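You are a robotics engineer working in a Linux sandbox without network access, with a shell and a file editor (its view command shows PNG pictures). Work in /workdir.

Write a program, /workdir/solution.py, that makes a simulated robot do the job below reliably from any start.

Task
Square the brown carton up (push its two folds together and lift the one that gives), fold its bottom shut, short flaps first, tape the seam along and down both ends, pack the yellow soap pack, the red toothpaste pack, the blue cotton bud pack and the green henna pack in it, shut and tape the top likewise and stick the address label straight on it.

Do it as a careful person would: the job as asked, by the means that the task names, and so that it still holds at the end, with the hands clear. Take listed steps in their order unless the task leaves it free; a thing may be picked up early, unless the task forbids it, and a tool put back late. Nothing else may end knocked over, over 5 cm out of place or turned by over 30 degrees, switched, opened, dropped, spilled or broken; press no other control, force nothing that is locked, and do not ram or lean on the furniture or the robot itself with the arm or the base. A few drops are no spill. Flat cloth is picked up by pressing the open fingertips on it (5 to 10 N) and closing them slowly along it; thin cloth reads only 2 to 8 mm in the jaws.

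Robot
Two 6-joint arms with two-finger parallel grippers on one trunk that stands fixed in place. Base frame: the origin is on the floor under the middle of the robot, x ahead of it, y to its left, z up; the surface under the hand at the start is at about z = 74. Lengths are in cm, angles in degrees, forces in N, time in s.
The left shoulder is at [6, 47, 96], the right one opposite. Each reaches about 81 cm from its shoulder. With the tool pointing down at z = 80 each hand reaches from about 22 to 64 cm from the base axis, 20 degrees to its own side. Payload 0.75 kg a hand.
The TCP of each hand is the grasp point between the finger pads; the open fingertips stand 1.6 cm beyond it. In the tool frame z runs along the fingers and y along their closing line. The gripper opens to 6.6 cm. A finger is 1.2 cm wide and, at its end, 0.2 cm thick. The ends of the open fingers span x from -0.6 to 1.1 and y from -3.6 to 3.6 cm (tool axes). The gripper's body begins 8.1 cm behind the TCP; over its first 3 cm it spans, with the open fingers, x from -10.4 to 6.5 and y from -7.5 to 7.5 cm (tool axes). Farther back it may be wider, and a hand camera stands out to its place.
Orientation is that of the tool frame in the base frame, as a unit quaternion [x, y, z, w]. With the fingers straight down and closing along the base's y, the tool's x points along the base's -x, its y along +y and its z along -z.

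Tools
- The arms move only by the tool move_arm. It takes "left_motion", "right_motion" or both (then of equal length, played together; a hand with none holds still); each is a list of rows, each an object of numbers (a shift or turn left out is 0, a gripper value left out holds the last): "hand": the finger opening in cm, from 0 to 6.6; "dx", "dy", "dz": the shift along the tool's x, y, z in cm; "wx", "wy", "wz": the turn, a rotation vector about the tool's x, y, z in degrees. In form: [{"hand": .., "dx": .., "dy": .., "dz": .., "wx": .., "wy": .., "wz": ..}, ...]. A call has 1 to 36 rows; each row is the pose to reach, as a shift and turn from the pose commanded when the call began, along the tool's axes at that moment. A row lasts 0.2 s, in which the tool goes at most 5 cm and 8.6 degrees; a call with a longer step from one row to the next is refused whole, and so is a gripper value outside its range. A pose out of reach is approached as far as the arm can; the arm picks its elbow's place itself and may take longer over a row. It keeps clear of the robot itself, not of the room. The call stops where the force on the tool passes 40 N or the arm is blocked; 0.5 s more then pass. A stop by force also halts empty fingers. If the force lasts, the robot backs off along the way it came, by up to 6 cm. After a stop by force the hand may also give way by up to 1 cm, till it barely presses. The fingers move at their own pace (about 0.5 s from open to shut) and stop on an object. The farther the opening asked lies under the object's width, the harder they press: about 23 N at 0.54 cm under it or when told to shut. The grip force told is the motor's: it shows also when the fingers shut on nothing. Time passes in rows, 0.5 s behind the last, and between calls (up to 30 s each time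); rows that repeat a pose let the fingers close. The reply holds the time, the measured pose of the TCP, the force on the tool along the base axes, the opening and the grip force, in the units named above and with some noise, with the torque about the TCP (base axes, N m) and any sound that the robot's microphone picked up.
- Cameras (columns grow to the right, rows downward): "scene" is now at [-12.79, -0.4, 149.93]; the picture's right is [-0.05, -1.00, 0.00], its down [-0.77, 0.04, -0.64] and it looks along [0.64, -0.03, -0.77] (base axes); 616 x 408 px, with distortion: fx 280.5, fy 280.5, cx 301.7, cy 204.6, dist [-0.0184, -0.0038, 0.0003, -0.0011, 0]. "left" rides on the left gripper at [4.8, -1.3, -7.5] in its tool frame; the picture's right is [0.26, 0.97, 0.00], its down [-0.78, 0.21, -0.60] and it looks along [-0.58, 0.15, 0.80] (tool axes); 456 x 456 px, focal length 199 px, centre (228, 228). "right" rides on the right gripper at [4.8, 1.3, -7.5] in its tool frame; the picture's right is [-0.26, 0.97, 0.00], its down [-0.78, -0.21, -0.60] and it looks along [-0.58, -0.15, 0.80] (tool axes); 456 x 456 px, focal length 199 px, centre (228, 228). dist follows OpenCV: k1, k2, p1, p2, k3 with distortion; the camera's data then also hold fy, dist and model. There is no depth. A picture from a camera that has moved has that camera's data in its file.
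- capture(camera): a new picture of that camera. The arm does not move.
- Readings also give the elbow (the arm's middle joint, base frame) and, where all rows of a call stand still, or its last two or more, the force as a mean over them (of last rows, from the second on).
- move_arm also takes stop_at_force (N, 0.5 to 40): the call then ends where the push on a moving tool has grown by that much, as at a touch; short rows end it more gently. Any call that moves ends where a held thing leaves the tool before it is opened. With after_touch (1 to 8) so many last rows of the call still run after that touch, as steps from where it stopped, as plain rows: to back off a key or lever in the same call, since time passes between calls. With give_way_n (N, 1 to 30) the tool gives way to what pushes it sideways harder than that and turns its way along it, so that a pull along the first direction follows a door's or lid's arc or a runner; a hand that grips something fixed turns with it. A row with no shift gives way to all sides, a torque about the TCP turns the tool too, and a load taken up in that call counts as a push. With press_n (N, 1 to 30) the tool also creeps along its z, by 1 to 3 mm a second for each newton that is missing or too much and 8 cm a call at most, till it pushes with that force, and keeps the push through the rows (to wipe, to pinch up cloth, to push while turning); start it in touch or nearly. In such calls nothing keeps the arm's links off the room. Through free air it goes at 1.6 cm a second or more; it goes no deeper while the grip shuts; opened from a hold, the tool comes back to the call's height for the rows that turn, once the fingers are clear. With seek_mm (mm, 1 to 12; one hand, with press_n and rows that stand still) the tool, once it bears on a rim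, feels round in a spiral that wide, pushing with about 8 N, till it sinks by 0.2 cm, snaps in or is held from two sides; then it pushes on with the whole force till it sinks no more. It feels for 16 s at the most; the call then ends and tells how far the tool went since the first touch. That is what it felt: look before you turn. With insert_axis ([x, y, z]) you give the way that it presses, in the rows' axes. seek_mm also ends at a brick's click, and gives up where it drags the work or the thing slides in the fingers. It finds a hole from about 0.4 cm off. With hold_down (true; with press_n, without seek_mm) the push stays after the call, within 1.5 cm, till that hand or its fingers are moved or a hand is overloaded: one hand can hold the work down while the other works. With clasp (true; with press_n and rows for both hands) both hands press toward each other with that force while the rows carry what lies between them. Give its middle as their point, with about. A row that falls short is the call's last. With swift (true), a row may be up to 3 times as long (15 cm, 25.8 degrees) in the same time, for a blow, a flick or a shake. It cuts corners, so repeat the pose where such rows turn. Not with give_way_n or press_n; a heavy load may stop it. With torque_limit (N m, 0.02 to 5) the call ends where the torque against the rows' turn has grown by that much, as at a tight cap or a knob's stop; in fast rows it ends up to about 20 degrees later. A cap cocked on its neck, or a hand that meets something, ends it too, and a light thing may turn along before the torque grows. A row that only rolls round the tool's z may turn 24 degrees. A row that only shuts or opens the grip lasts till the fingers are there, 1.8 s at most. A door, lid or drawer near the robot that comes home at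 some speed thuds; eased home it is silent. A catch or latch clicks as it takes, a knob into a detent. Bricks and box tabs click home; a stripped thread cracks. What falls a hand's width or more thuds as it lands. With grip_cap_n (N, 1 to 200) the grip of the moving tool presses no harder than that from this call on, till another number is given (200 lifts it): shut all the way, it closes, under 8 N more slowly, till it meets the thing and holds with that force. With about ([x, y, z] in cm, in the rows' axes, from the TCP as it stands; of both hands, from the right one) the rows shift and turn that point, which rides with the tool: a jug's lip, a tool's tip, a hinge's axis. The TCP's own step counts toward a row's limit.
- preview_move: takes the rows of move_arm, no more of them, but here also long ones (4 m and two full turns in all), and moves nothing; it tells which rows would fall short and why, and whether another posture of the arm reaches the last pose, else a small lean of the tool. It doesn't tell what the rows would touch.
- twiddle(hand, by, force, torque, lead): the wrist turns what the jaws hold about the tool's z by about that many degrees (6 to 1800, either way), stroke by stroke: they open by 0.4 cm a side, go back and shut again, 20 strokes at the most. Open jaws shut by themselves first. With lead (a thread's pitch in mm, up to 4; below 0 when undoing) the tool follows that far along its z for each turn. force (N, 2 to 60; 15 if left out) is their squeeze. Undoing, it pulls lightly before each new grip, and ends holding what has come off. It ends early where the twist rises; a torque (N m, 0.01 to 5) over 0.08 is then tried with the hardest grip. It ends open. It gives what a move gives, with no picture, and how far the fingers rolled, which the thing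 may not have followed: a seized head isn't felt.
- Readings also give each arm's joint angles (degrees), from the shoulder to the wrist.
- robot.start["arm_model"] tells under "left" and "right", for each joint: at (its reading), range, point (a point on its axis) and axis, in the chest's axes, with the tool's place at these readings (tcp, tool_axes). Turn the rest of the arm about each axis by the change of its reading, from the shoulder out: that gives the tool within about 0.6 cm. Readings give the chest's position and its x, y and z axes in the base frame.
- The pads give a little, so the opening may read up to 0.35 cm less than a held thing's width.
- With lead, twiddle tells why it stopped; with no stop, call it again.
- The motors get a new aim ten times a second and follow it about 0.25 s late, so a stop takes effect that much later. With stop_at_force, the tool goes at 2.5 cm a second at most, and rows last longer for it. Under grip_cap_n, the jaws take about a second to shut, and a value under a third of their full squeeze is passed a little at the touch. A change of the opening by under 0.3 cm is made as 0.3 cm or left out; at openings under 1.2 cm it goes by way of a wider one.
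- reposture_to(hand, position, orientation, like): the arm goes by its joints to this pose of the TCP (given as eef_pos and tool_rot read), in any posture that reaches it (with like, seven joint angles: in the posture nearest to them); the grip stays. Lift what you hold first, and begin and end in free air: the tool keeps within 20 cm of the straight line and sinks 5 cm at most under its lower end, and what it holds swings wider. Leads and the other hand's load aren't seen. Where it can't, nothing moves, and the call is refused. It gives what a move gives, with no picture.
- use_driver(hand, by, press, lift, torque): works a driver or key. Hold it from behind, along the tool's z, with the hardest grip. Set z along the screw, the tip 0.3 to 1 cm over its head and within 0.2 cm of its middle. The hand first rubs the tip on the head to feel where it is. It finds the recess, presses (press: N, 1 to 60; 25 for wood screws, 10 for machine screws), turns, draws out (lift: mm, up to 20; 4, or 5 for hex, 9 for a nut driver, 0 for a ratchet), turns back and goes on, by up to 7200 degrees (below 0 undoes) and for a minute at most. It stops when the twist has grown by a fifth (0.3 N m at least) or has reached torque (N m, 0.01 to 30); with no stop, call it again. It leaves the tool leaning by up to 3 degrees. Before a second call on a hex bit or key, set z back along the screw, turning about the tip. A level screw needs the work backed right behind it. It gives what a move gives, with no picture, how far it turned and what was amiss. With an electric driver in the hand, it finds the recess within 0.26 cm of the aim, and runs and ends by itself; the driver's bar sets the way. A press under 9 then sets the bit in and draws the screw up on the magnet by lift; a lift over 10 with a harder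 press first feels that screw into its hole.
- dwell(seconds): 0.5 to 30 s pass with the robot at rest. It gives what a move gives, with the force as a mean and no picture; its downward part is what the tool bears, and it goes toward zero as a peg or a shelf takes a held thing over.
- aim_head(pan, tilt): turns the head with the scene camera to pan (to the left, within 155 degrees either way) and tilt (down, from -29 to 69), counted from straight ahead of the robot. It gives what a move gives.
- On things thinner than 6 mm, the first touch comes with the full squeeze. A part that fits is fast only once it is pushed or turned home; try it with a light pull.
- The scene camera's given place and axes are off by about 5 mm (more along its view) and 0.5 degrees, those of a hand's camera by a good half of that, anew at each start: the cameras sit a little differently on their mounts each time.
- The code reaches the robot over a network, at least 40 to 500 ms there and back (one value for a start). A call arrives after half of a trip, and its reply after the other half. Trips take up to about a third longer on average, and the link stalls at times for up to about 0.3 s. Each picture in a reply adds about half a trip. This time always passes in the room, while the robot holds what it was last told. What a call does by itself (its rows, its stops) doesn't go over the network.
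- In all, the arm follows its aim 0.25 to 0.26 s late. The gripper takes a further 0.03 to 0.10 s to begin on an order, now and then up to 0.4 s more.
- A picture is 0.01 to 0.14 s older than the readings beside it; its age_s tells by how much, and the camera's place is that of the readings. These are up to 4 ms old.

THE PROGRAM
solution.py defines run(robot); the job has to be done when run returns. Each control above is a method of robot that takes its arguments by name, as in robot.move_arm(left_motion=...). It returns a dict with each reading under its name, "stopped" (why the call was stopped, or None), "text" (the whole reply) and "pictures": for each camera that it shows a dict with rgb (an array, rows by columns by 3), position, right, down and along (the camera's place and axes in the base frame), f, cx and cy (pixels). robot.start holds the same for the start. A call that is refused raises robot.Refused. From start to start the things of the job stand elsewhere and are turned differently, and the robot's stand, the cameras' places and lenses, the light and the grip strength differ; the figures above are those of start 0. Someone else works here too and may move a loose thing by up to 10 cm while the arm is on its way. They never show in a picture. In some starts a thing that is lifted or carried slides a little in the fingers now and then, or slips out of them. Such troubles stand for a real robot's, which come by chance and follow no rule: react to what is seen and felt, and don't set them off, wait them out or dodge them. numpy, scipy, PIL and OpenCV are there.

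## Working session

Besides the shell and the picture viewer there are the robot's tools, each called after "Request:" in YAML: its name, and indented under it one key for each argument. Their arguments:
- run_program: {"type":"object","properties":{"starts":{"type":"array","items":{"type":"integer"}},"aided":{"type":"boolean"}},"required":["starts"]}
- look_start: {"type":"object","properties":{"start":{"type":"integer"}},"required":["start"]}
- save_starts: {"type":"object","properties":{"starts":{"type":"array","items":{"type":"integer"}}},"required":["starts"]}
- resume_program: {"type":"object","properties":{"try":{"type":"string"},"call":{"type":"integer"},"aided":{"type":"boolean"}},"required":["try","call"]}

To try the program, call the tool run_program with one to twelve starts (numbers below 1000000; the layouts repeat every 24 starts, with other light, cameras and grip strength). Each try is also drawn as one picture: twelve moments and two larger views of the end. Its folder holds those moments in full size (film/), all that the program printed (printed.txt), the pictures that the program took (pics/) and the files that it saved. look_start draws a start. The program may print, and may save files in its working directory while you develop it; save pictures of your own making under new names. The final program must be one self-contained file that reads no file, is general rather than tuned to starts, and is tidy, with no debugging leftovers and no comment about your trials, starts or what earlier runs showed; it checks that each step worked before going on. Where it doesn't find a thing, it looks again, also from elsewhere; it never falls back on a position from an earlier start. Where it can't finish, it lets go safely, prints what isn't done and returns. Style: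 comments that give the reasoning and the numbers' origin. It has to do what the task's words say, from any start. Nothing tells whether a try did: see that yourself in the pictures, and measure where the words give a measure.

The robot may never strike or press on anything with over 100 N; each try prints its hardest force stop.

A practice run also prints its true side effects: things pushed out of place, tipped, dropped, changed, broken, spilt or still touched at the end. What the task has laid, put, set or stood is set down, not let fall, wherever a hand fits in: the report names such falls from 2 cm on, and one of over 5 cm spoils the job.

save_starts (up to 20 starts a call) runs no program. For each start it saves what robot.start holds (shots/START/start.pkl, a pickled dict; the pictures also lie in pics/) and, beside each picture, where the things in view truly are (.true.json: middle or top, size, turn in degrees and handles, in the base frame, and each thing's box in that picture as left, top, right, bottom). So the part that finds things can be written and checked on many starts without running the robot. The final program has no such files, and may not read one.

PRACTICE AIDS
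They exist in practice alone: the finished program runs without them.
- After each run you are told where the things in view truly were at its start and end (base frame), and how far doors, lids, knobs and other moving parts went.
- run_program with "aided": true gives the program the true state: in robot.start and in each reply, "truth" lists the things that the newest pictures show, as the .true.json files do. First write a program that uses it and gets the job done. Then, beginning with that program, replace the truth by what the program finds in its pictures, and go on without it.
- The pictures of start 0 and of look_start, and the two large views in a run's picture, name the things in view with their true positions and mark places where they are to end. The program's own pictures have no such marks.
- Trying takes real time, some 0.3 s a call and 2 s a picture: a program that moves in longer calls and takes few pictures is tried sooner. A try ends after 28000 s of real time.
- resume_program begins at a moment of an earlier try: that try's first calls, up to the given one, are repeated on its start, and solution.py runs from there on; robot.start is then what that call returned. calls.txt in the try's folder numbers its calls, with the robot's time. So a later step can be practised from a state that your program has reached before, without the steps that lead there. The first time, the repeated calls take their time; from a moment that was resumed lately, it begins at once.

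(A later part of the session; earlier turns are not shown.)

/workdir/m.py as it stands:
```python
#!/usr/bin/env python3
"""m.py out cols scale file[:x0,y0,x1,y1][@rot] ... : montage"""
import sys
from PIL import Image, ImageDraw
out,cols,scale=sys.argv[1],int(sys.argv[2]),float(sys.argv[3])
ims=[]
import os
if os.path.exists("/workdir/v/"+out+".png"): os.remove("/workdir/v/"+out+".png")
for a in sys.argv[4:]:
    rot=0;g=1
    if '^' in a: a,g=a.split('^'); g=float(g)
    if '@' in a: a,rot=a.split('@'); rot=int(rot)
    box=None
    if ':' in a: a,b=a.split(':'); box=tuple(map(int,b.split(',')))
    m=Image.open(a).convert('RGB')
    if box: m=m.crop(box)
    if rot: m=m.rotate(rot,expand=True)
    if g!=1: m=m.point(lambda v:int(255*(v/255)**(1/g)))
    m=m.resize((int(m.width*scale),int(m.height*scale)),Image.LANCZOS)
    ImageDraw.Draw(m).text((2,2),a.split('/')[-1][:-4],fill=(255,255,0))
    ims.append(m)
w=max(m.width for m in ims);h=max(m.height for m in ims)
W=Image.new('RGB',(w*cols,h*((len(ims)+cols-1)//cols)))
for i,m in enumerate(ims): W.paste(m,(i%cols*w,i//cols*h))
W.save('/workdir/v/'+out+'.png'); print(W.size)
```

```bash
cd /workdir && sed -n 246,385p src/job.py | cat -n | sed 's/^ *\([0-9]*\)/\1/' | awk '{ $1=$1+245; print }' FS='\t' OFS='\t'
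```

```text
246	    def stand_up(self):
247	        """Clasps the end walls and turns the carton bottom up: the two left fingers turn it, and it pivots
248	        on the closed right ones."""
249	        def step(attempt):
250	            start, goal = self.box, self.stand_place.but(corner=self.box.corner)
251	
252	            def hands(k, force, gap=0.0, lift=0.0):
253	                yaw = start.yaw + k * (goal.yaw - start.yaw)
254	                u = heading(yaw)
255	                v, n = (turn(u, -90 * k) @ w for w in (heading(yaw + 90), UP))
256	                c = start.centre + k * (goal.centre - start.centre)
257	                c[2] = TABLE + (WIDTH / 2 + CARD) * cos(90 * k) + (RIM_LONG + FLAP_LONG) * sin(90 * k) + lift
258	                turning = np.column_stack([v, n, u]) @ turn([0, 1, 0], 20 * k)
259	                return dict(left=self.touch("left", c - (11.8 + gap) * u + 2 * n, turning, force * u, 6.6),
260	                            right=self.touch("right", c + (11.8 + gap) * u + 2 * n, aim(yaw + 180, 30), -force * u, 0))
261	            # The clasp creeps about 2 cm under the carton's weight, hence the 4 cm of lift.
262	            way = together([hands(k, 8, lift=4) for k in np.linspace(0, 1, 10)])
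263	            self.travel(then=way, **hands(0, 0, 3, 9))
264	            self.go(**hands(0, 0, 2.2))
265	            self.go(step=1, **hands(0, 8))
266	            self.go(step=1.5, swing=5, **way)
267	            self.go(step=0.7, **hands(1, 8))
268	            self.go(step=1, **hands(1, 0, 3))
269	            self.go(**hands(1, 0, 8, 10))
270	            self.park()
271	            self.look(goal)
272	        self.attempts("standing the carton up", lambda: self.box.stance == INVERTED, step)
273	
274	    def straddle(self, side, out, height, grip, lean=0, aside=0.0):
275	        """A hand pointing down over an end wall, one finger inside it and one outside."""
276	        box = self.box
277	        R = turn(box.u, lean) @ frame_zy(-UP, -box.u)
278	        point = box.centre - SIDE[side] * (11.2 + out) * box.u + (RIM_SHORT + height) * UP + (aside + 0.95) * box.n
279	        return self.touch(side, point, R, grip=grip)
280	
281	    # Out from the wall and up from its rim: the inner finger sweeps the flap in and then down.
282	    SWEEP = ((5.5, 5), (2, 4.6), (0, 3), (-0.3, 0.5), (0, -2.2))
283	
284	    def fold_bottom_short_flaps(self):
285	        """Pinches each short flap flat against its wall. From there it springs back to a little under level,
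286	        where the long flaps can pass over it; they jam on its edges if it stands any higher."""
287	        def step(attempt):
288	            hands = lambda *how: {side: self.straddle(side, *how) for side in SIDE}
289	            self.travel(**hands(7, 9, 6.6))
290	            self.go(step=1, **together([hands(out, height, 6.6) for out, height in self.SWEEP]))
291	            self.go(hold=2, **hands(0, -2.2, 0.6))
292	            self.go(step=1.5, **together([hands(0, -2.2, grip) for grip in (2, 4, 6)] + [hands(0, 4, 6), hands(3, 9, 6)]))
293	            self.park()
294	            self.look(self.box.but(flaps=(104, 104, 0, 0)))
295	        self.attempts("folding the short flaps", lambda: min(self.box.flaps[:2]) > 80, step)
296	
297	    def shift_to(self, place):
298	        """Slides the carton to that place, clasped by whichever pair of walls faces the two shoulders.
299	        One hand is open, and its two fingers set the carton's direction."""
300	        def step(attempt):
301	            start, goal = self.box, self.box.but(**place)
302	            overhang = FLAP_LONG * sin(max(0, -min(start.flaps[2:])))
303	            # Low, to pass under flaps that are spread; else steep, so that the hand camera clears the gun.
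304	            height, dip = (1.3, 28) if overhang > 2 else (0 if start.stance == INVERTED else 2.3, 40)
305	
306	            def hands(k, force, gap=0.0, lift=0.0):
307	                box = start.between(goal, k)
308	                middle = box.centre + (height + lift) * UP
309	                if start.yaw < -50:
310	                    inward, half, grips = box.u, 11.8, (6.6, 0)
311	                    far = middle + 16 * inward
312	                    left, right = aim(box.yaw, 62), within_reach("right", [far], aim(box.yaw + 180, 25), UP, most=40)
313	                else:
314	                    inward, half, grips = -box.n, 8.25, (0, 6.6)
315	                    left, right = aim(box.yaw - 60, min(dip, 33)), aim(box.yaw + 90, dip)
316	                return dict(left=self.touch("left", middle - (half + gap) * inward, left, force * inward, grips[0]),
317	                            right=self.touch("right", middle + (half + gap) * inward, right, -force * inward, grips[1]))
318	            way = together([hands(k, 8) for k in np.linspace(0, 1, 7)])
319	            self.travel(then=way, **hands(0, 0, 3.5 + overhang, 11 + 4 * (start.stance == INVERTED)))
320	            self.go(**together([hands(0, 0, 3 + overhang), hands(0, 0, 2.5)]))
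321	            self.go(step=1, **hands(0, 8))
322	            self.go(step=1.5, swing=4, **way)
323	            self.go(step=1, **hands(1, 0, 3))
324	            self.go(**together([hands(1, 0, 3 + overhang, 1), hands(1, 0, 3.5 + overhang, 12)]))
325	            self.park()
326	            self.look(goal)
327	        self.attempts("moving the carton", lambda: self.box.near(self.box.but(**place), 2, 5), step)
328	
329	    def on_long_flap(self, side, angle, radius, dip, force=1.5, gap=0.0):
330	        """Closed fingers on the outer face of the long flap on the hand's own side."""
331	        box = self.box
332	        point, normal = box.on_flap(LEFT if side == "left" else RIGHT, angle, radius)
333	        R = aim(box.yaw - 90 * SIDE[side] + (38 if side == "left" else 5), dip)
334	        # A fingertip is 1.7 cm wide, so its corner touches first.
335	        return self.touch(side, point + (gap + 0.85 * abs(R[:, 0] @ normal)) * normal, R, -force * normal, 0)
336	
337	    FOLD = ((0, 5, 30), (35, 5, 35), (70, 4.5, 40), (95, 4.2, 42, 4), (100, 4.2, 42, 6))
338	    UNFOLD = ((70, 4.5, 42, 0), (45, 5, 40, 0, 1), (20, 9, 40, 0, 6))
339	
340	    def fold_bottom_long_flaps(self):
341	        """Both at once, since the empty carton would slide away from one. They spring back to half shut."""
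342	        def step(attempt):
343	            hands = lambda *how: {side: self.on_long_flap(side, *how) for side in SIDE}
344	            way = together([hands(*how) for how in self.FOLD])
345	            self.travel(then=way, **hands(0, 9, 30, 0, 7))
346	            self.go(**hands(0, 5, 30, 0, 2))
347	            self.go(step=1, **way)
348	            self.go(step=1.5, **together([hands(*how) for how in self.UNFOLD]))
349	            self.park()
350	            self.look(self.box.but(flaps=(104, 104, 46, 46)))
351	        self.attempts("folding the long flaps", lambda: min(self.box.flaps[2:]) > 30, step)
352	
353	    def fold_top(self):
354	        """The packs leave room to overbend the far short flap only. The left hand holds the near one down
355	        on the packs, which also keeps the carton still, until the right long flap lies over it."""
356	        def step(attempt):
357	            box = self.box
358	            R = aim(box.yaw, 45)
359	
360	            def on_near_flap(angle, radius, force, gap=0.0):
361	                point, normal = box.on_flap(NEAR, angle, radius)
362	                return self.touch("left", point + 2 * box.n + (gap + 0.85 * abs(R[:, 0] @ normal)) * normal, R, -force * normal, 0)
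363	            far_hand = lambda *how: self.straddle("right", *how, lean=12, aside=1.5)
364	            self.travel(left=on_near_flap(0, 9, 0, 5), right=far_hand(6, 9, 6.6))
365	            self.go(left=on_near_flap(0, 5, 0, 2), right=far_hand(*self.SWEEP[0], 6.6))
366	            self.go(step=1, left=[on_near_flap(*how) for how in ((35, 5, 1.5), (70, 4.5, 1.5), (95, 4.5, 2), (107, 4.5, 6))],
367	                    right=[far_hand(out, height, 6.6) for out, height in self.SWEEP[1:]])
368	            self.go(hold=2, right=far_hand(0, -2.2, 0.6))
369	            self.go(step=1.5, right=[far_hand(0, -2.2, grip) for grip in (2, 4, 6)] + [far_hand(0, 4, 6), far_hand(0, 10, 6)])
370	            for side, which in (("right", RIGHT), ("left", LEFT)):
371	                spread = min(box.flaps[which], -20)
372	                way = [self.on_long_flap(side, *how) for how in ((spread / 2, 5, 24),) + self.FOLD]
373	                under = self.on_long_flap(side, spread, 5, 20, 0, 1.2)
374	                back = SIDE[side] * box.n
375	                self.travel(then={side: [under] + way}, **{side: [(under[0] + 7 * back + 10 * UP, under[1], 0)]})
376	                self.go(**{side: (under[0] + 6 * back, under[1])})
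377	                self.go(step=1.5, **{side: under})
378	                self.go(step=1, **{side: way})
379	                if side == "right":
380	                    self.go(step=1.5, left=[self.shifted("left", 3 * UP - 1.5 * box.u), self.shifted("left", 14 * UP - 5 * box.u)])
381	            self.go(step=1.5, **together([{side: self.on_long_flap(side, *how) for side in SIDE} for how in self.UNFOLD]))
382	            self.park()
383	            self.look(box.but(flaps=(88, 100, 46, 46)))
384	        self.attempts("folding the top shut", lambda: min(self.box.flaps[2:]) > 30, step)
385	
```

```bash
cd /workdir && python3 lg.py 49 95 135 a; ls runs/049_start2 runs/049_start2/pics | head -60
```

```text
95 step:293  l[ 40.4  46.  101.8]e[-0.   0.  -0.6]o6.0 r[ 40.5 -45.9 102.3]e[ 0.1  0.1 -0.1]o6.0 C[31.6, -3.4, 86.4]y-98t90 rbf98
96 carton:648 scene C[31.6, -3.4, 86.4]y-98t90 rbf98
97 run:703 dwell C[31.6, -3.4, 86.4]y-98t90 rbf98
98 step:319  l[ 41.8  10.4 100.2]e[ 0.1  0.1 -1.1]o6.6 r[ 37.  -20.1 101.8]e[ 0.1 -0.2  0.5]o0.0 C[31.6, -3.4, 86.4]y-98t90 lbf98 lw87 rbf98
99 step:320  l[41.5  9.8 85.9]e[-0.   0.5 -0.4]o6.6 r[ 37.  -19.   86.7]e[-0.1 -0.   0.4]o0.0 C[31.6, -3.4, 86.4]y-98t90 lbf98 lw87 rbf98
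100 step:321  l[40.   6.6 85.5]e[ 1.5  2.4 -1.2]o6.5 r[ 37.  -16.1  86.8]e[ 0.6 -1.1  0.2]o0.0 C[32.1, -3.7, 86.4]y-99t90 lbf98 lw87 rbf98
101 step:322  l[29.4 -3.7 85.3]e[-2.4  0.1 -1.5]o6.6 r[ 48.7 -16.6  86.4]e[ 2.3 -2.6  0.2]o0.0 C[35.2, -16.3, 86.4]y-33t90 lbf93 lw87 rbf86
102 step:323  l[26.5 -2.7 84.4]e[ 0.1  0.5 -1.9]o6.6 r[ 51.4 -18.7  86.5]e[-0.1  0.1  0.1]o0.0 C[35.1, -16.4, 86.4]y-31t90 lbf93 lw87 rbf86
103 step:324  l[26.1 -2.4 95.8]e[ 0.   0.4 -2.4]o6.6 r[ 52.  -19.1  96.9]e[ 0.1  0.  -1.5]o0.0 C[35.1, -16.4, 86.4]y-31t90 lbf93 lw87 rbf86
104 step:325  l[ 40.4  45.9 101.9]e[ 0.  -0.1 -0.5]o6.6 r[ 40.4 -45.7 102.2]e[-0.   0.2 -0.2]o0.0 C[35.1, -16.4, 86.4]y-31t90 rbf86
105 carton:648 scene C[35.1, -16.4, 86.4]y-31t90 rbf86
106 run:703 dwell C[35.1, -16.4, 86.4]y-31t90 rbf86
107 step:345  l[46.9  3.2 99. ]e[-0.3  0.2 -1.1]o0.0 r[ 31.6 -23.1 100.3]e[ 0.2 -0.   0.2]o0.0 C[35.1, -16.4, 86.4]y-31t90 lbf93 lw87 rbf86
108 step:346  l[44.4 -1.3 95.6]e[-0.2  0.  -0.5]o0.0 r[ 33.8 -19.1  96.2]e[-0.2 -0.3  0.1]o0.0 C[35.1, -16.4, 86.4]y-31t90 lbf93 lw87 rbf86
109 step:347  l[42.4 -5.7 89.3]e[ 1.   0.8 -0.6]o0.0 r[ 37.7 -13.1  91.6]e[ 0.2 -0.   1.1]o0.0 C[33.8, -19.4, 86.3]y-30t90 fbf90 ftf11 lbf93 lw87 rbf90
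110 step:348  l[44.6 -0.9 98.9]e[-0.1  0.1 -2.9]o0.0 r[ 34.  -19.1 101.8]e[ 0.1  0.1 -0. ]o0.0 C[33.7, -19.8, 86.4]y-29t90 fbf46 lbf93 lw87 rbf88
111 step:349  l[ 40.6  45.9 101.7]e[ 0.2 -0.1 -0.7]o0.0 r[ 40.3 -46.1 102. ]e[-0.2 -0.1 -0.4]o0.0 C[33.7, -19.8, 86.4]y-29t90 fbf46 rbf88
112 carton:648 scene C[33.7, -19.8, 86.4]y-29t90 fbf46 rbf88
113 run:703 dwell C[33.7, -19.8, 86.4]y-29t90 fbf46 rbf88
114 gun:649 scene C[33.7, -19.8, 86.4]y-29t90 fbf46 rbf88
115 take_gun:395  r[ 40.8 -35.9  89. ]e[0.3 0.1 0.6]o6.0 C[33.7, -19.8, 86.4]y-29t90 fbf46 lbf93 rbf88
116 take_gun:396  r[ 40.7 -35.6  81. ]e[0.2 0.4 0.6]o6.0 C[33.7, -19.8, 86.4]y-29t90 fbf46 lbf93 rbf88
117 gun_clos:651 right C[33.7, -19.8, 86.4]y-29t90 fbf46 lbf93 rbf88
118 take_gun:400  r[ 40.4 -35.8  76.2]e[-0.2  0.2  0.3]o6.0 C[33.7, -19.8, 86.4]y-29t90 fbf46 rbf88
119 take_gun:401  r[ 40.6 -36.   76.2]e[-0.1  0.2  0.1]o6.0 C[33.7, -19.8, 86.4]y-29t90 fbf46 rbf88
120 take_gun:401  r[ 40.6 -36.   76.2]e[-0.1  0.1 -0.1]o6.0 C[33.7, -19.8, 86.4]y-29t90 fbf46 rbf88
121 take_gun:401  r[ 40.5 -36.2  76.1]e[-0.2 -0.  -0.3]o6.0 C[33.7, -19.8, 86.4]y-29t90 fbf46 rbf88
122 take_gun:402  r[ 40.5 -35.9  76.2]e[-0.2  0.2 -0.3]o2.2 C[33.7, -19.8, 86.4]y-29t90 fbf46 rbf88
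123 take_gun:404  r[ 39.9 -36.3  90.3]e[-0.6 -0.3 -1.1]o2.2 C[33.7, -19.8, 86.4]y-29t90 fbf46 lbf93 rbf88
124 held_gun:653 right C[33.7, -19.8, 86.4]y-29t90 fbf46 lbf93 rbf88
125 held_gun:653 scene C[33.7, -19.8, 86.4]y-29t90 fbf46 lbf93 rbf88
126 step:437  l[ 30.5  -9.4 100.3]e[-0.6  0.2 -1.1]o6.6 C[33.7, -19.8, 86.4]y-29t90 fbf46 lbf93 lw87 rbf88
127 step:438  l[30.7 -9.1 88.9]e[-0.1 -0.1 -0.3]o5.5 C[34.0, -15.1, 86.4]y-38t90 fbf36 lbf119 lw88 rbf86
128 step:440  r[ 52.6 -19.3 114.9]e[-0.1 -0.1 -0.5]o2.2 C[34.0, -15.1, 86.4]y-38t90 fbf36 lbf121 lw88 rbf86
129 step:443  r[ 57.4 -22.1 103.6]e[-0.1 -0.2 -0.3]o2.2 C[34.0, -15.0, 86.4]y-38t90 fbf36 lbf121 lw88 rbf86
130 step:444  l[31.3 -8.5 88.5]e[-1.6 -0.5 -0.5]o5.5 r[ 55.4 -19.6 101.8]e[ 1.4 -1.9 -1.9]o2.2 C[34.3, -14.3, 86.4]y-38t90 fbf36 lbf120 lw90 rbf86
131 step:445  r[ 54.7 -19.2 107.3]e[ 0.9 -1.  -2.4]o2.3 C[34.8, -14.1, 86.4]y-37t90 fbf36 lbf120 lw90 rbf86
132 step:446  l[31.1 -8.6 88.3]e[ 0.3  0.4 -0.9]o5.5 r[ 51.9 -18.7 109.4]e[ 0.5 -0.1 -1.6]o2.2 C[34.5, -13.9, 86.4]y-37t90 fbf37 lbf122 lw89 rbf86
133 step:447  r[ 37.  -10.6 109.7]e[ 0.7 -0.4 -0.3]o2.2 C[31.4, -15.1, 86.4]y-50t90 fbf33 lbf124 lw92 rbf91
134 step:448  l[31.5  1.9 91.1]e[-2.3 -1.1 -2.1]o1.5 C[35.1, -2.5, 87.7]y-61t65 fbf15 lbf118 lw88 rbf99
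135 step:449  l[40.7 -7.7 91.7]e[-4.1 -1.7 -2.7]o0.7 C[40.5, -13.4, 88.0]y-96t76 fbf9 lbf114 lw88 rbf86
runs/049_start2:
calls.txt
film
film.png
log.pkl
pics
printed.txt
solution.py

runs/049_start2/pics:
000_left.json
000_left.png
000_right.json
000_right.png
000_scene.json
000_scene.png
003_scene.json
003_scene.png
004_scene.json
004_scene.png
016_scene.json
016_scene.png
034_scene.json
034_scene.png
056_scene.json
056_scene.png
075_scene.json
075_scene.png
093_scene.json
093_scene.png
112_scene.json
112_scene.png
120_scene.json
120_scene.png
130_scene.json
130_scene.png
138_scene.json
138_scene.png
140_scene.json
140_scene.png
143_right.json
143_right.png
151_right.json
151_right.png
152_scene.json
152_scene.png
172_scene.json
172_scene.png
173_scene.json
173_scene.png
176_scene.json
176_scene.png
```

```bash
cd /workdir && python3 m.py t 3 2.2 runs/049_start2/pics/112_scene.png:230,130,480,330 runs/049_start2/pics/120_scene.png:230,130,480,330 runs/049_start2/pics/130_scene.png:230,130,480,330 runs/049_start2/pics/138_scene.png:230,130,480,330 runs/049_start2/pics/093_scene.png:230,130,480,330 runs/049_start2/pics/075_scene.png:230,130,480,330; head -c 1500 runs/049_start2/calls.txt; sed -n 105,113p runs/049_start2/calls.txt | cut -c1-200
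```

```text
(1650, 880)
1 2.9 s move_arm
2 4.1 s aim_head
3 4.3 s capture
4 4.6 s capture
5 6.0 s dwell
6 9.7 s move_arm
7 11.4 s move_arm
8 13.4 s move_arm
9 14.3 s move_arm
10 15.2 s move_arm
11 17.1 s move_arm
12 20.7 s move_arm
13 20.9 s capture
14 23.9 s move_arm
15 25.4 s move_arm
16 29.0 s move_arm
17 30.1 s move_arm
18 31.2 s move_arm
19 32.4 s move_arm
20 33.7 s move_arm
21 35.4 s move_arm
22 37.3 s move_arm
23 38.8 s move_arm
24 41.3 s move_arm
25 43.8 s move_arm
26 46.8 s move_arm
27 47.0 s capture
28 50.1 s move_arm
29 52.6 s move_arm
30 54.3 s move_arm
31 55.6 s move_arm
32 57.5 s move_arm
33 59.1 s move_arm
34 60.2 s move_arm
35 61.4 s move_arm
36 65.1 s move_arm
37 66.2 s move_arm
38 67.7 s move_arm
39 69.4 s move_arm
40 70.7 s move_arm
41 72.6 s move_arm
42 74.7 s move_arm
43 77.6 s move_arm
44 77.8 s capture
45 81.1 s move_arm
46 83.6 s move_arm
47 85.2 s move_arm
48 86.1 s move_arm
49 87.6 s move_arm
50 88.7 s move_arm
51 92.4 s move_arm
52 93.5 s move_arm
53 95.0 s move_arm
54 97.0 s move_arm
55 99.1 s move_arm
56 101.0 s move_arm
57 103.1 s move_arm
58 105.8 s move_arm
59 106.0 s capture
60 109.5 s move_arm
61 112.0 s move_arm
62 113.4 s move_arm
63 114.5 s move_arm
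64 115.6 s move_arm
65 119.3 s move_arm
66 120.4 s move_arm
67 122.2 s move_arm
68 124.1 s move_arm
69 126.3 s move_arm
70 128.2 s move_arm
71 130.3 s move_arm
72 133.3 s move_arm
73 133.5 s capture
74 134.8 s dwell
75 137.1 s move_arm
76 138.6 s reposture_to
77 141.3 s move_arm
78 145.3 s move_arm
79 146.8 s move_arm105 212.2 s capture
106 213.5 s dwell
107 217.2 s move_arm
108 218.5 s move_arm
109 222.2 s move_arm
110 225.1 s move_arm
111 228.4 s move_arm
112 228.7 s capture
113 230.0 s dwell
```

View /workdir/v/t.png

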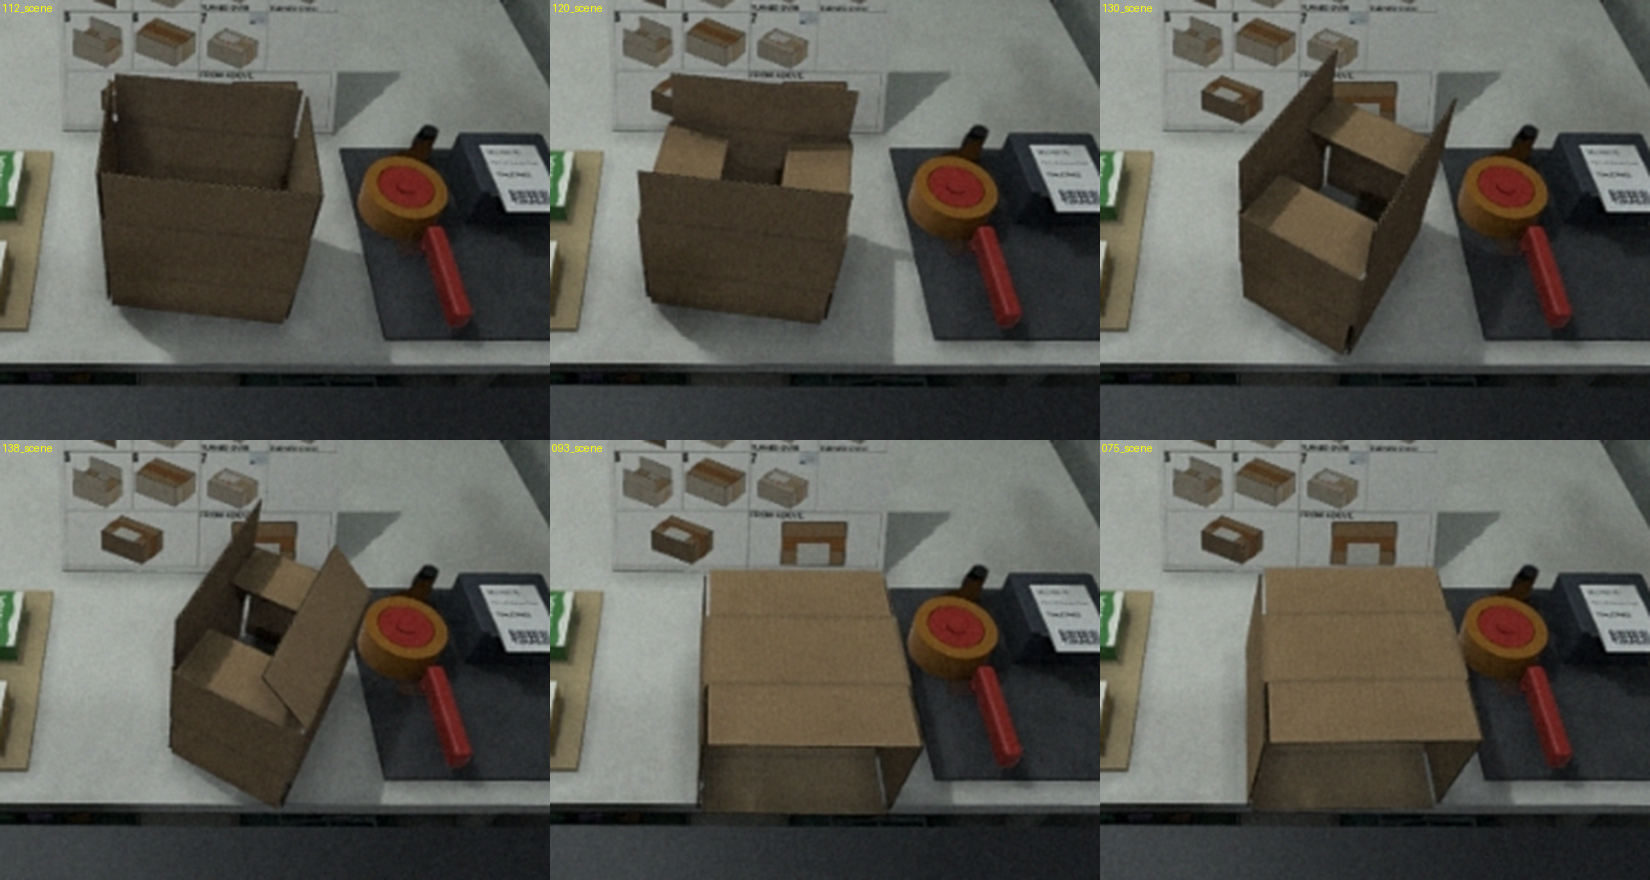

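```bash
cd /workdir && python3 lg.py 49 76 95 a; for r in 033 034; do grep -n "bf\|flap" runs/${r}_*/printed.txt | head -24 | cut -c1-220; done; grep -n "def short_flaps" -A32 exp/lib.py
```

```text
76 step:263 repost C[35.8, -10.1, 74.2]y-90t0 lw88
77 step:263  l[36.   4.7 92.4]e[ 0.1  0.2 -0.4]o6.6 C[35.8, -10.1, 74.2]y-90t0 lw88
78 step:263  r[ 36.  -25.2  93.3]e[ 0.3 -0.1  0.4]o0.0 C[35.8, -10.1, 74.2]y-90t0 lw88
79 step:264  l[35.6  4.  83.3]e[-0.3  0.3 -0.6]o6.6 r[ 36.  -24.2  84.5]e[0.3 0.1 0.6]o0.0 C[35.8, -10.1, 74.2]y-90t0 lw88
80 step:265  l[34.6  1.2 83.4]e[ 0.8  1.3 -0.7]o6.6 r[ 35.5 -21.8  84.4]e[ 0.8 -1.1  0.3]o0.0 C[36.3, -10.3, 74.2]y-90t0 lw88
81 step:266  l[40.5  6.6 89.9]e[ 1.5  1.8 -0.7]o6.6 r[ 40.4 -16.5  90.6]e[ 1.  -1.8  0. ]o0.0 C[32.2, -7.0, 86.6]y-97t73 ftf8 lw103
82 step:267  l[40.8  6.7 86.2]e[ 1.9  1.9 -0.4]o6.6 r[ 41.  -16.4  87. ]e[ 1.5 -1.7  0.5]o0.0 C[32.0, -5.0, 86.7]y-97t90 lw96
83 step:268  l[40.9  9.8 85.1]e[-0.1 -0.  -1.2]o6.6 r[ 41.2 -19.5  86.5]e[0.2 0.3 0.1]o0.0 C[31.4, -4.9, 86.4]y-97t90 lw95
84 step:269  l[41.2 14.7 94.9]e[ 0.2 -0.1 -1.3]o6.6 r[ 40.9 -24.7  95.6]e[-0.   0.1 -0.7]o0.0 C[31.4, -4.9, 86.4]y-97t90 lw95
85 step:270  l[ 56.9  28.8 102.9]e[-0.  -0.3 -1.7]o6.6 C[31.4, -4.9, 86.4]y-97t90 
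86 step:270 repost C[31.4, -4.9, 86.4]y-97t90 
87 step:270  l[ 40.5  46.  101.9]e[ 0.1 -0.  -0.5]o6.6 C[31.4, -4.9, 86.4]y-97t90 
88 step:270  r[ 40.3 -45.8 102.1]e[-0.1  0.2 -0.3]o0.0 C[31.4, -4.9, 86.4]y-97t90 
89 carton:648 scene C[31.4, -4.9, 86.4]y-97t90 
90 run:703 dwell C[31.4, -4.9, 86.4]y-97t90 
91 step:289  l[41.9 12.9 99. ]e[-0.3  0.1 -0.7]o6.6 r[ 37.7 -23.5  99.8]e[-0.1 -0.1  0.1]o6.6 C[31.4, -4.9, 86.4]y-97t90 lw95
92 step:290  l[41.5  5.8 88.6]e[0.1 0.  0.1]o6.6 r[ 38.8 -16.   89.6]e[0.2 0.4 1.1]o6.6 C[31.7, -4.0, 86.4]y-98t90 lbf130 lw90 rbf106
93 step:291  l[40.9  5.7 88.2]e[-0.4 -0.1 -0.4]o0.7 r[ 38.9 -16.3  89.4]e[0.2 0.2 0.9]o0.7 C[31.7, -3.7, 86.4]y-98t90 lbf172 lw87 rbf161
94 step:292  l[41.6  8.7 97.4]e[-0.1 -0.1 -2.4]o6.0 r[ 38.1 -19.4  98.8]e[-0.1  0.1 -1. ]o6.0 C[31.6, -3.4, 86.4]y-98t90 lbf98 lw87 rbf98
95 step:293  l[ 40.4  46.  101.8]e[-0.   0.  -0.6]o6.0 r[ 40.5 -45.9 102.3]e[ 0.1  0.1 -0.1]o6.0 C[31.6, -3.4, 86.4]y-98t90 rbf98
1:carton [36.1 -5.6 86.4] u [0.9, -0.43, 0.0] v [0.0, 0.0, -1.0] 87.6 res 0.1 bbf=0 bw=92 fbf=1 lbf=73 ltf=-0 lw=88 rbf=50 rtf=1 rw=88
2:carton [36.1 -5.6 86.4] u [0.9, -0.43, -0.0] v [-0.0, -0.0, -1.0] 87.6 res 0.1 bbf=0 bw=92 fbf=1 ftf=0 lbf=73 ltf=-0 lw=88 rbf=50 rw=88
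1:carton [37.3 -9.4 81.9] u [0.03, -1.0, -0.0] v [1.0, 0.03, 0.0] 92.3 res 0.2 bbf=0 btf=-0 bw=88 lbf=-0 ltf=0 lw=92 rbf=0 rtf=1 rw=92
6:carton [35.8 -6.1 86.4] u [0.02, -1.0, 0.0] v [-0.0, -0.0, -1.0] 84.3 res 0.1 bbf=0 fbf=1 lbf=-0 ltf=0 lw=84 rbf=0 rtf=1 rw=84
7:bbf=-1 bw=93 fbf=-2 lbf=123 ltf=0 lw=87 rbf=105 rtf=1 rw=87 th=87.4 c=[28.4, -6.1, 86.4] yaw=-90.0 tilt=90
8:bbf=-1 bw=92 fbf=-1 lbf=172 ltf=-0 lw=88 rbf=147 rtf=1 rw=88 th=88.0 c=[28.6, -5.8, 86.4] yaw=-90.0 tilt=90 0.63 1.11
9:bbf=-1 bw=92 fbf=-1 lbf=172 ltf=-0 lw=88 rbf=161 rtf=1 rw=88 th=87.7 c=[31.7, -14.3, 86.4] yaw=-28.0 tilt=90
10:bbf=-1 bw=93 fbf=-1 lbf=108 ltf=-0 lw=87 rbf=108 rtf=1 rw=87 th=87.3 c=[31.6, -14.3, 86.4] yaw=-26.0 tilt=90
11:carton [35.3 -7.6 86.4] u [0.9, -0.44, 0.0] v [0.0, -0.0, -1.0] 87.3 res 0.1 bbf=-1 bw=93 fbf=-1 lbf=108 lw=87 rbf=108 rtf=1 rw=87
12:None bbf=-0 btf=0 bw=93 fbf=-1 ftf=0 lbf=105 lw=87 rbf=105 rw=87 th=87.3 c=[31.3, -14.9, 86.4] yaw=-26.0 tilt=90
13:None bbf=15 btf=0 bw=93 fbf=22 ftf=0 lbf=105 lw=87 rbf=105 rw=87 th=87.3 c=[31.9, -14.5, 86.4] yaw=-28.0 tilt=90
14:None bbf=40 btf=-1 bw=93 fbf=46 ftf=2 lbf=105 lw=87 rbf=105 rw=87 th=87.3 c=[31.8, -14.7, 86.4] yaw=-28.0 tilt=90
15:None bbf=55 btf=-2 bw=93 fbf=62 ftf=3 lbf=105 lw=87 rbf=105 rw=87 th=87.3 c=[31.8, -14.8, 86.4] yaw=-28.0 tilt=90
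16:None bbf=67 btf=-2 bw=93 fbf=70 ftf=3 lbf=105 lw=87 rbf=105 rw=87 th=87.3 c=[31.8, -14.8, 86.4] yaw=-28.0 tilt=90
17:carton [35.8 -7.9 86.4] u [0.88, -0.47, 0.0] v [-0.0, -0.0, -1.0] 87.4 res 0.1 bbf=33 btf=1 bw=93 fbf=35 ftf=0 lbf=104 lw=87 rbf=97 rw=87
97:def short_flaps(A,robot,c,u,c1,s1):
98-    def hands(c,u,out,h,g):
99-        o={}
100-        for k in SIDE:
101-            R=frame_zy(-UP,-u)
102-            o[k]=(at(c-SIDE[k]*(11.2+out)*u+(4.42+h)*UP-1.2*R[:,0],R),R,g)
103-        return o
104-    s0=azim(u); yaw=[hands(c+(c1-c)*k,heading(s0+(s1-s0)*k),0,-2.2,0.6) for k in np.linspace(0,1,8)]
105-    A.travel(then=both(yaw),**hands(c,u,7,6,6.6))
106-    A.go(step=1,**both([hands(c,u,o,h,6.6) for o,h in ((5.5,5),(2,4.6),(0,3),(-0.3,0.5),(0,-2.2))])); print(angles(A.last),st(A))
107-    A.go(hold=1,**hands(c,u,0,-2.2,0.6)); print(angles(A.last),st(A),A.opening('left'),A.opening('right'))
108-    A.go(step=1.5,swing=5,**both(yaw)); print(angles(A.last),st(A))
109-    u=heading(s1)
110-    A.go(step=1.5,**both([hands(c1,u,0,h,g) for h,g in ((-2.2,2),(-2.2,4),(-2.2,6),(4,6))])); print(angles(A.last),st(A))
111-    A.go(**{k:[(A.cmd[k][0]+5.5*UP+vec(-1,SIDE[k]*2,0),None),(A.cmd[k][0]+6*UP+vec(0,SIDE[k]*17,0),None)] for k in SIDE})
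112-def long_flaps(A,robot,c,u):
113-    n=np.cross(UP,u)
114-    def lg(phi,r,dip,F=1.5,gap=0): return dict(left=fold_pose(A,'left',c,-n,True,phi,r,dip,10,F,gap),right=fold_pose(A,'right',c,n,True,phi,r,dip,10,F,gap))
115-    way=[lg(*w) for w in ((0,5,30),(35,5,35),(70,4.5,40),(95,4.2,42,4),(100,4.2,42,6))]
116-    A.travel(then=both(way),**lg(0,7,30,0,7))
117-    A.go(**lg(0,5,30,0,2))
118-    for w in way: s=A.go(step=1,**w); print(s,angles(A.last),st(A))
119-    A.picture('scene')
120-    A.go(step=1,**both([lg(70,4.5,42,0),lg(45,5,40,0,1),lg(20,8,40,0,6)]))
121-def rel(A):
122-    T=TT(A); o=''
123-    for s in SIDE:
124-        p,R=A.pose(s); p=p+R@vec(*TIP); w=T.get(f'brown carton {s} wall'); f=T.get(f'brown carton {s} bottom flap')
125-        if w and f:
126-            v=-vec(*w['axis']); a=vec(*f['axis'])*SIDE[s]; N=np.cross(v,a); d=p-vec(*w['centre'])
127-            o+=f" {s[0]}:{vec(d@v,d@a,d@N)} yv={R[:,1]@v:.2f} yN={R[:,1]@N:.2f}"
128-    return o
129-def azim(v): return math.degrees(math.atan2(v[1],v[0]))
```

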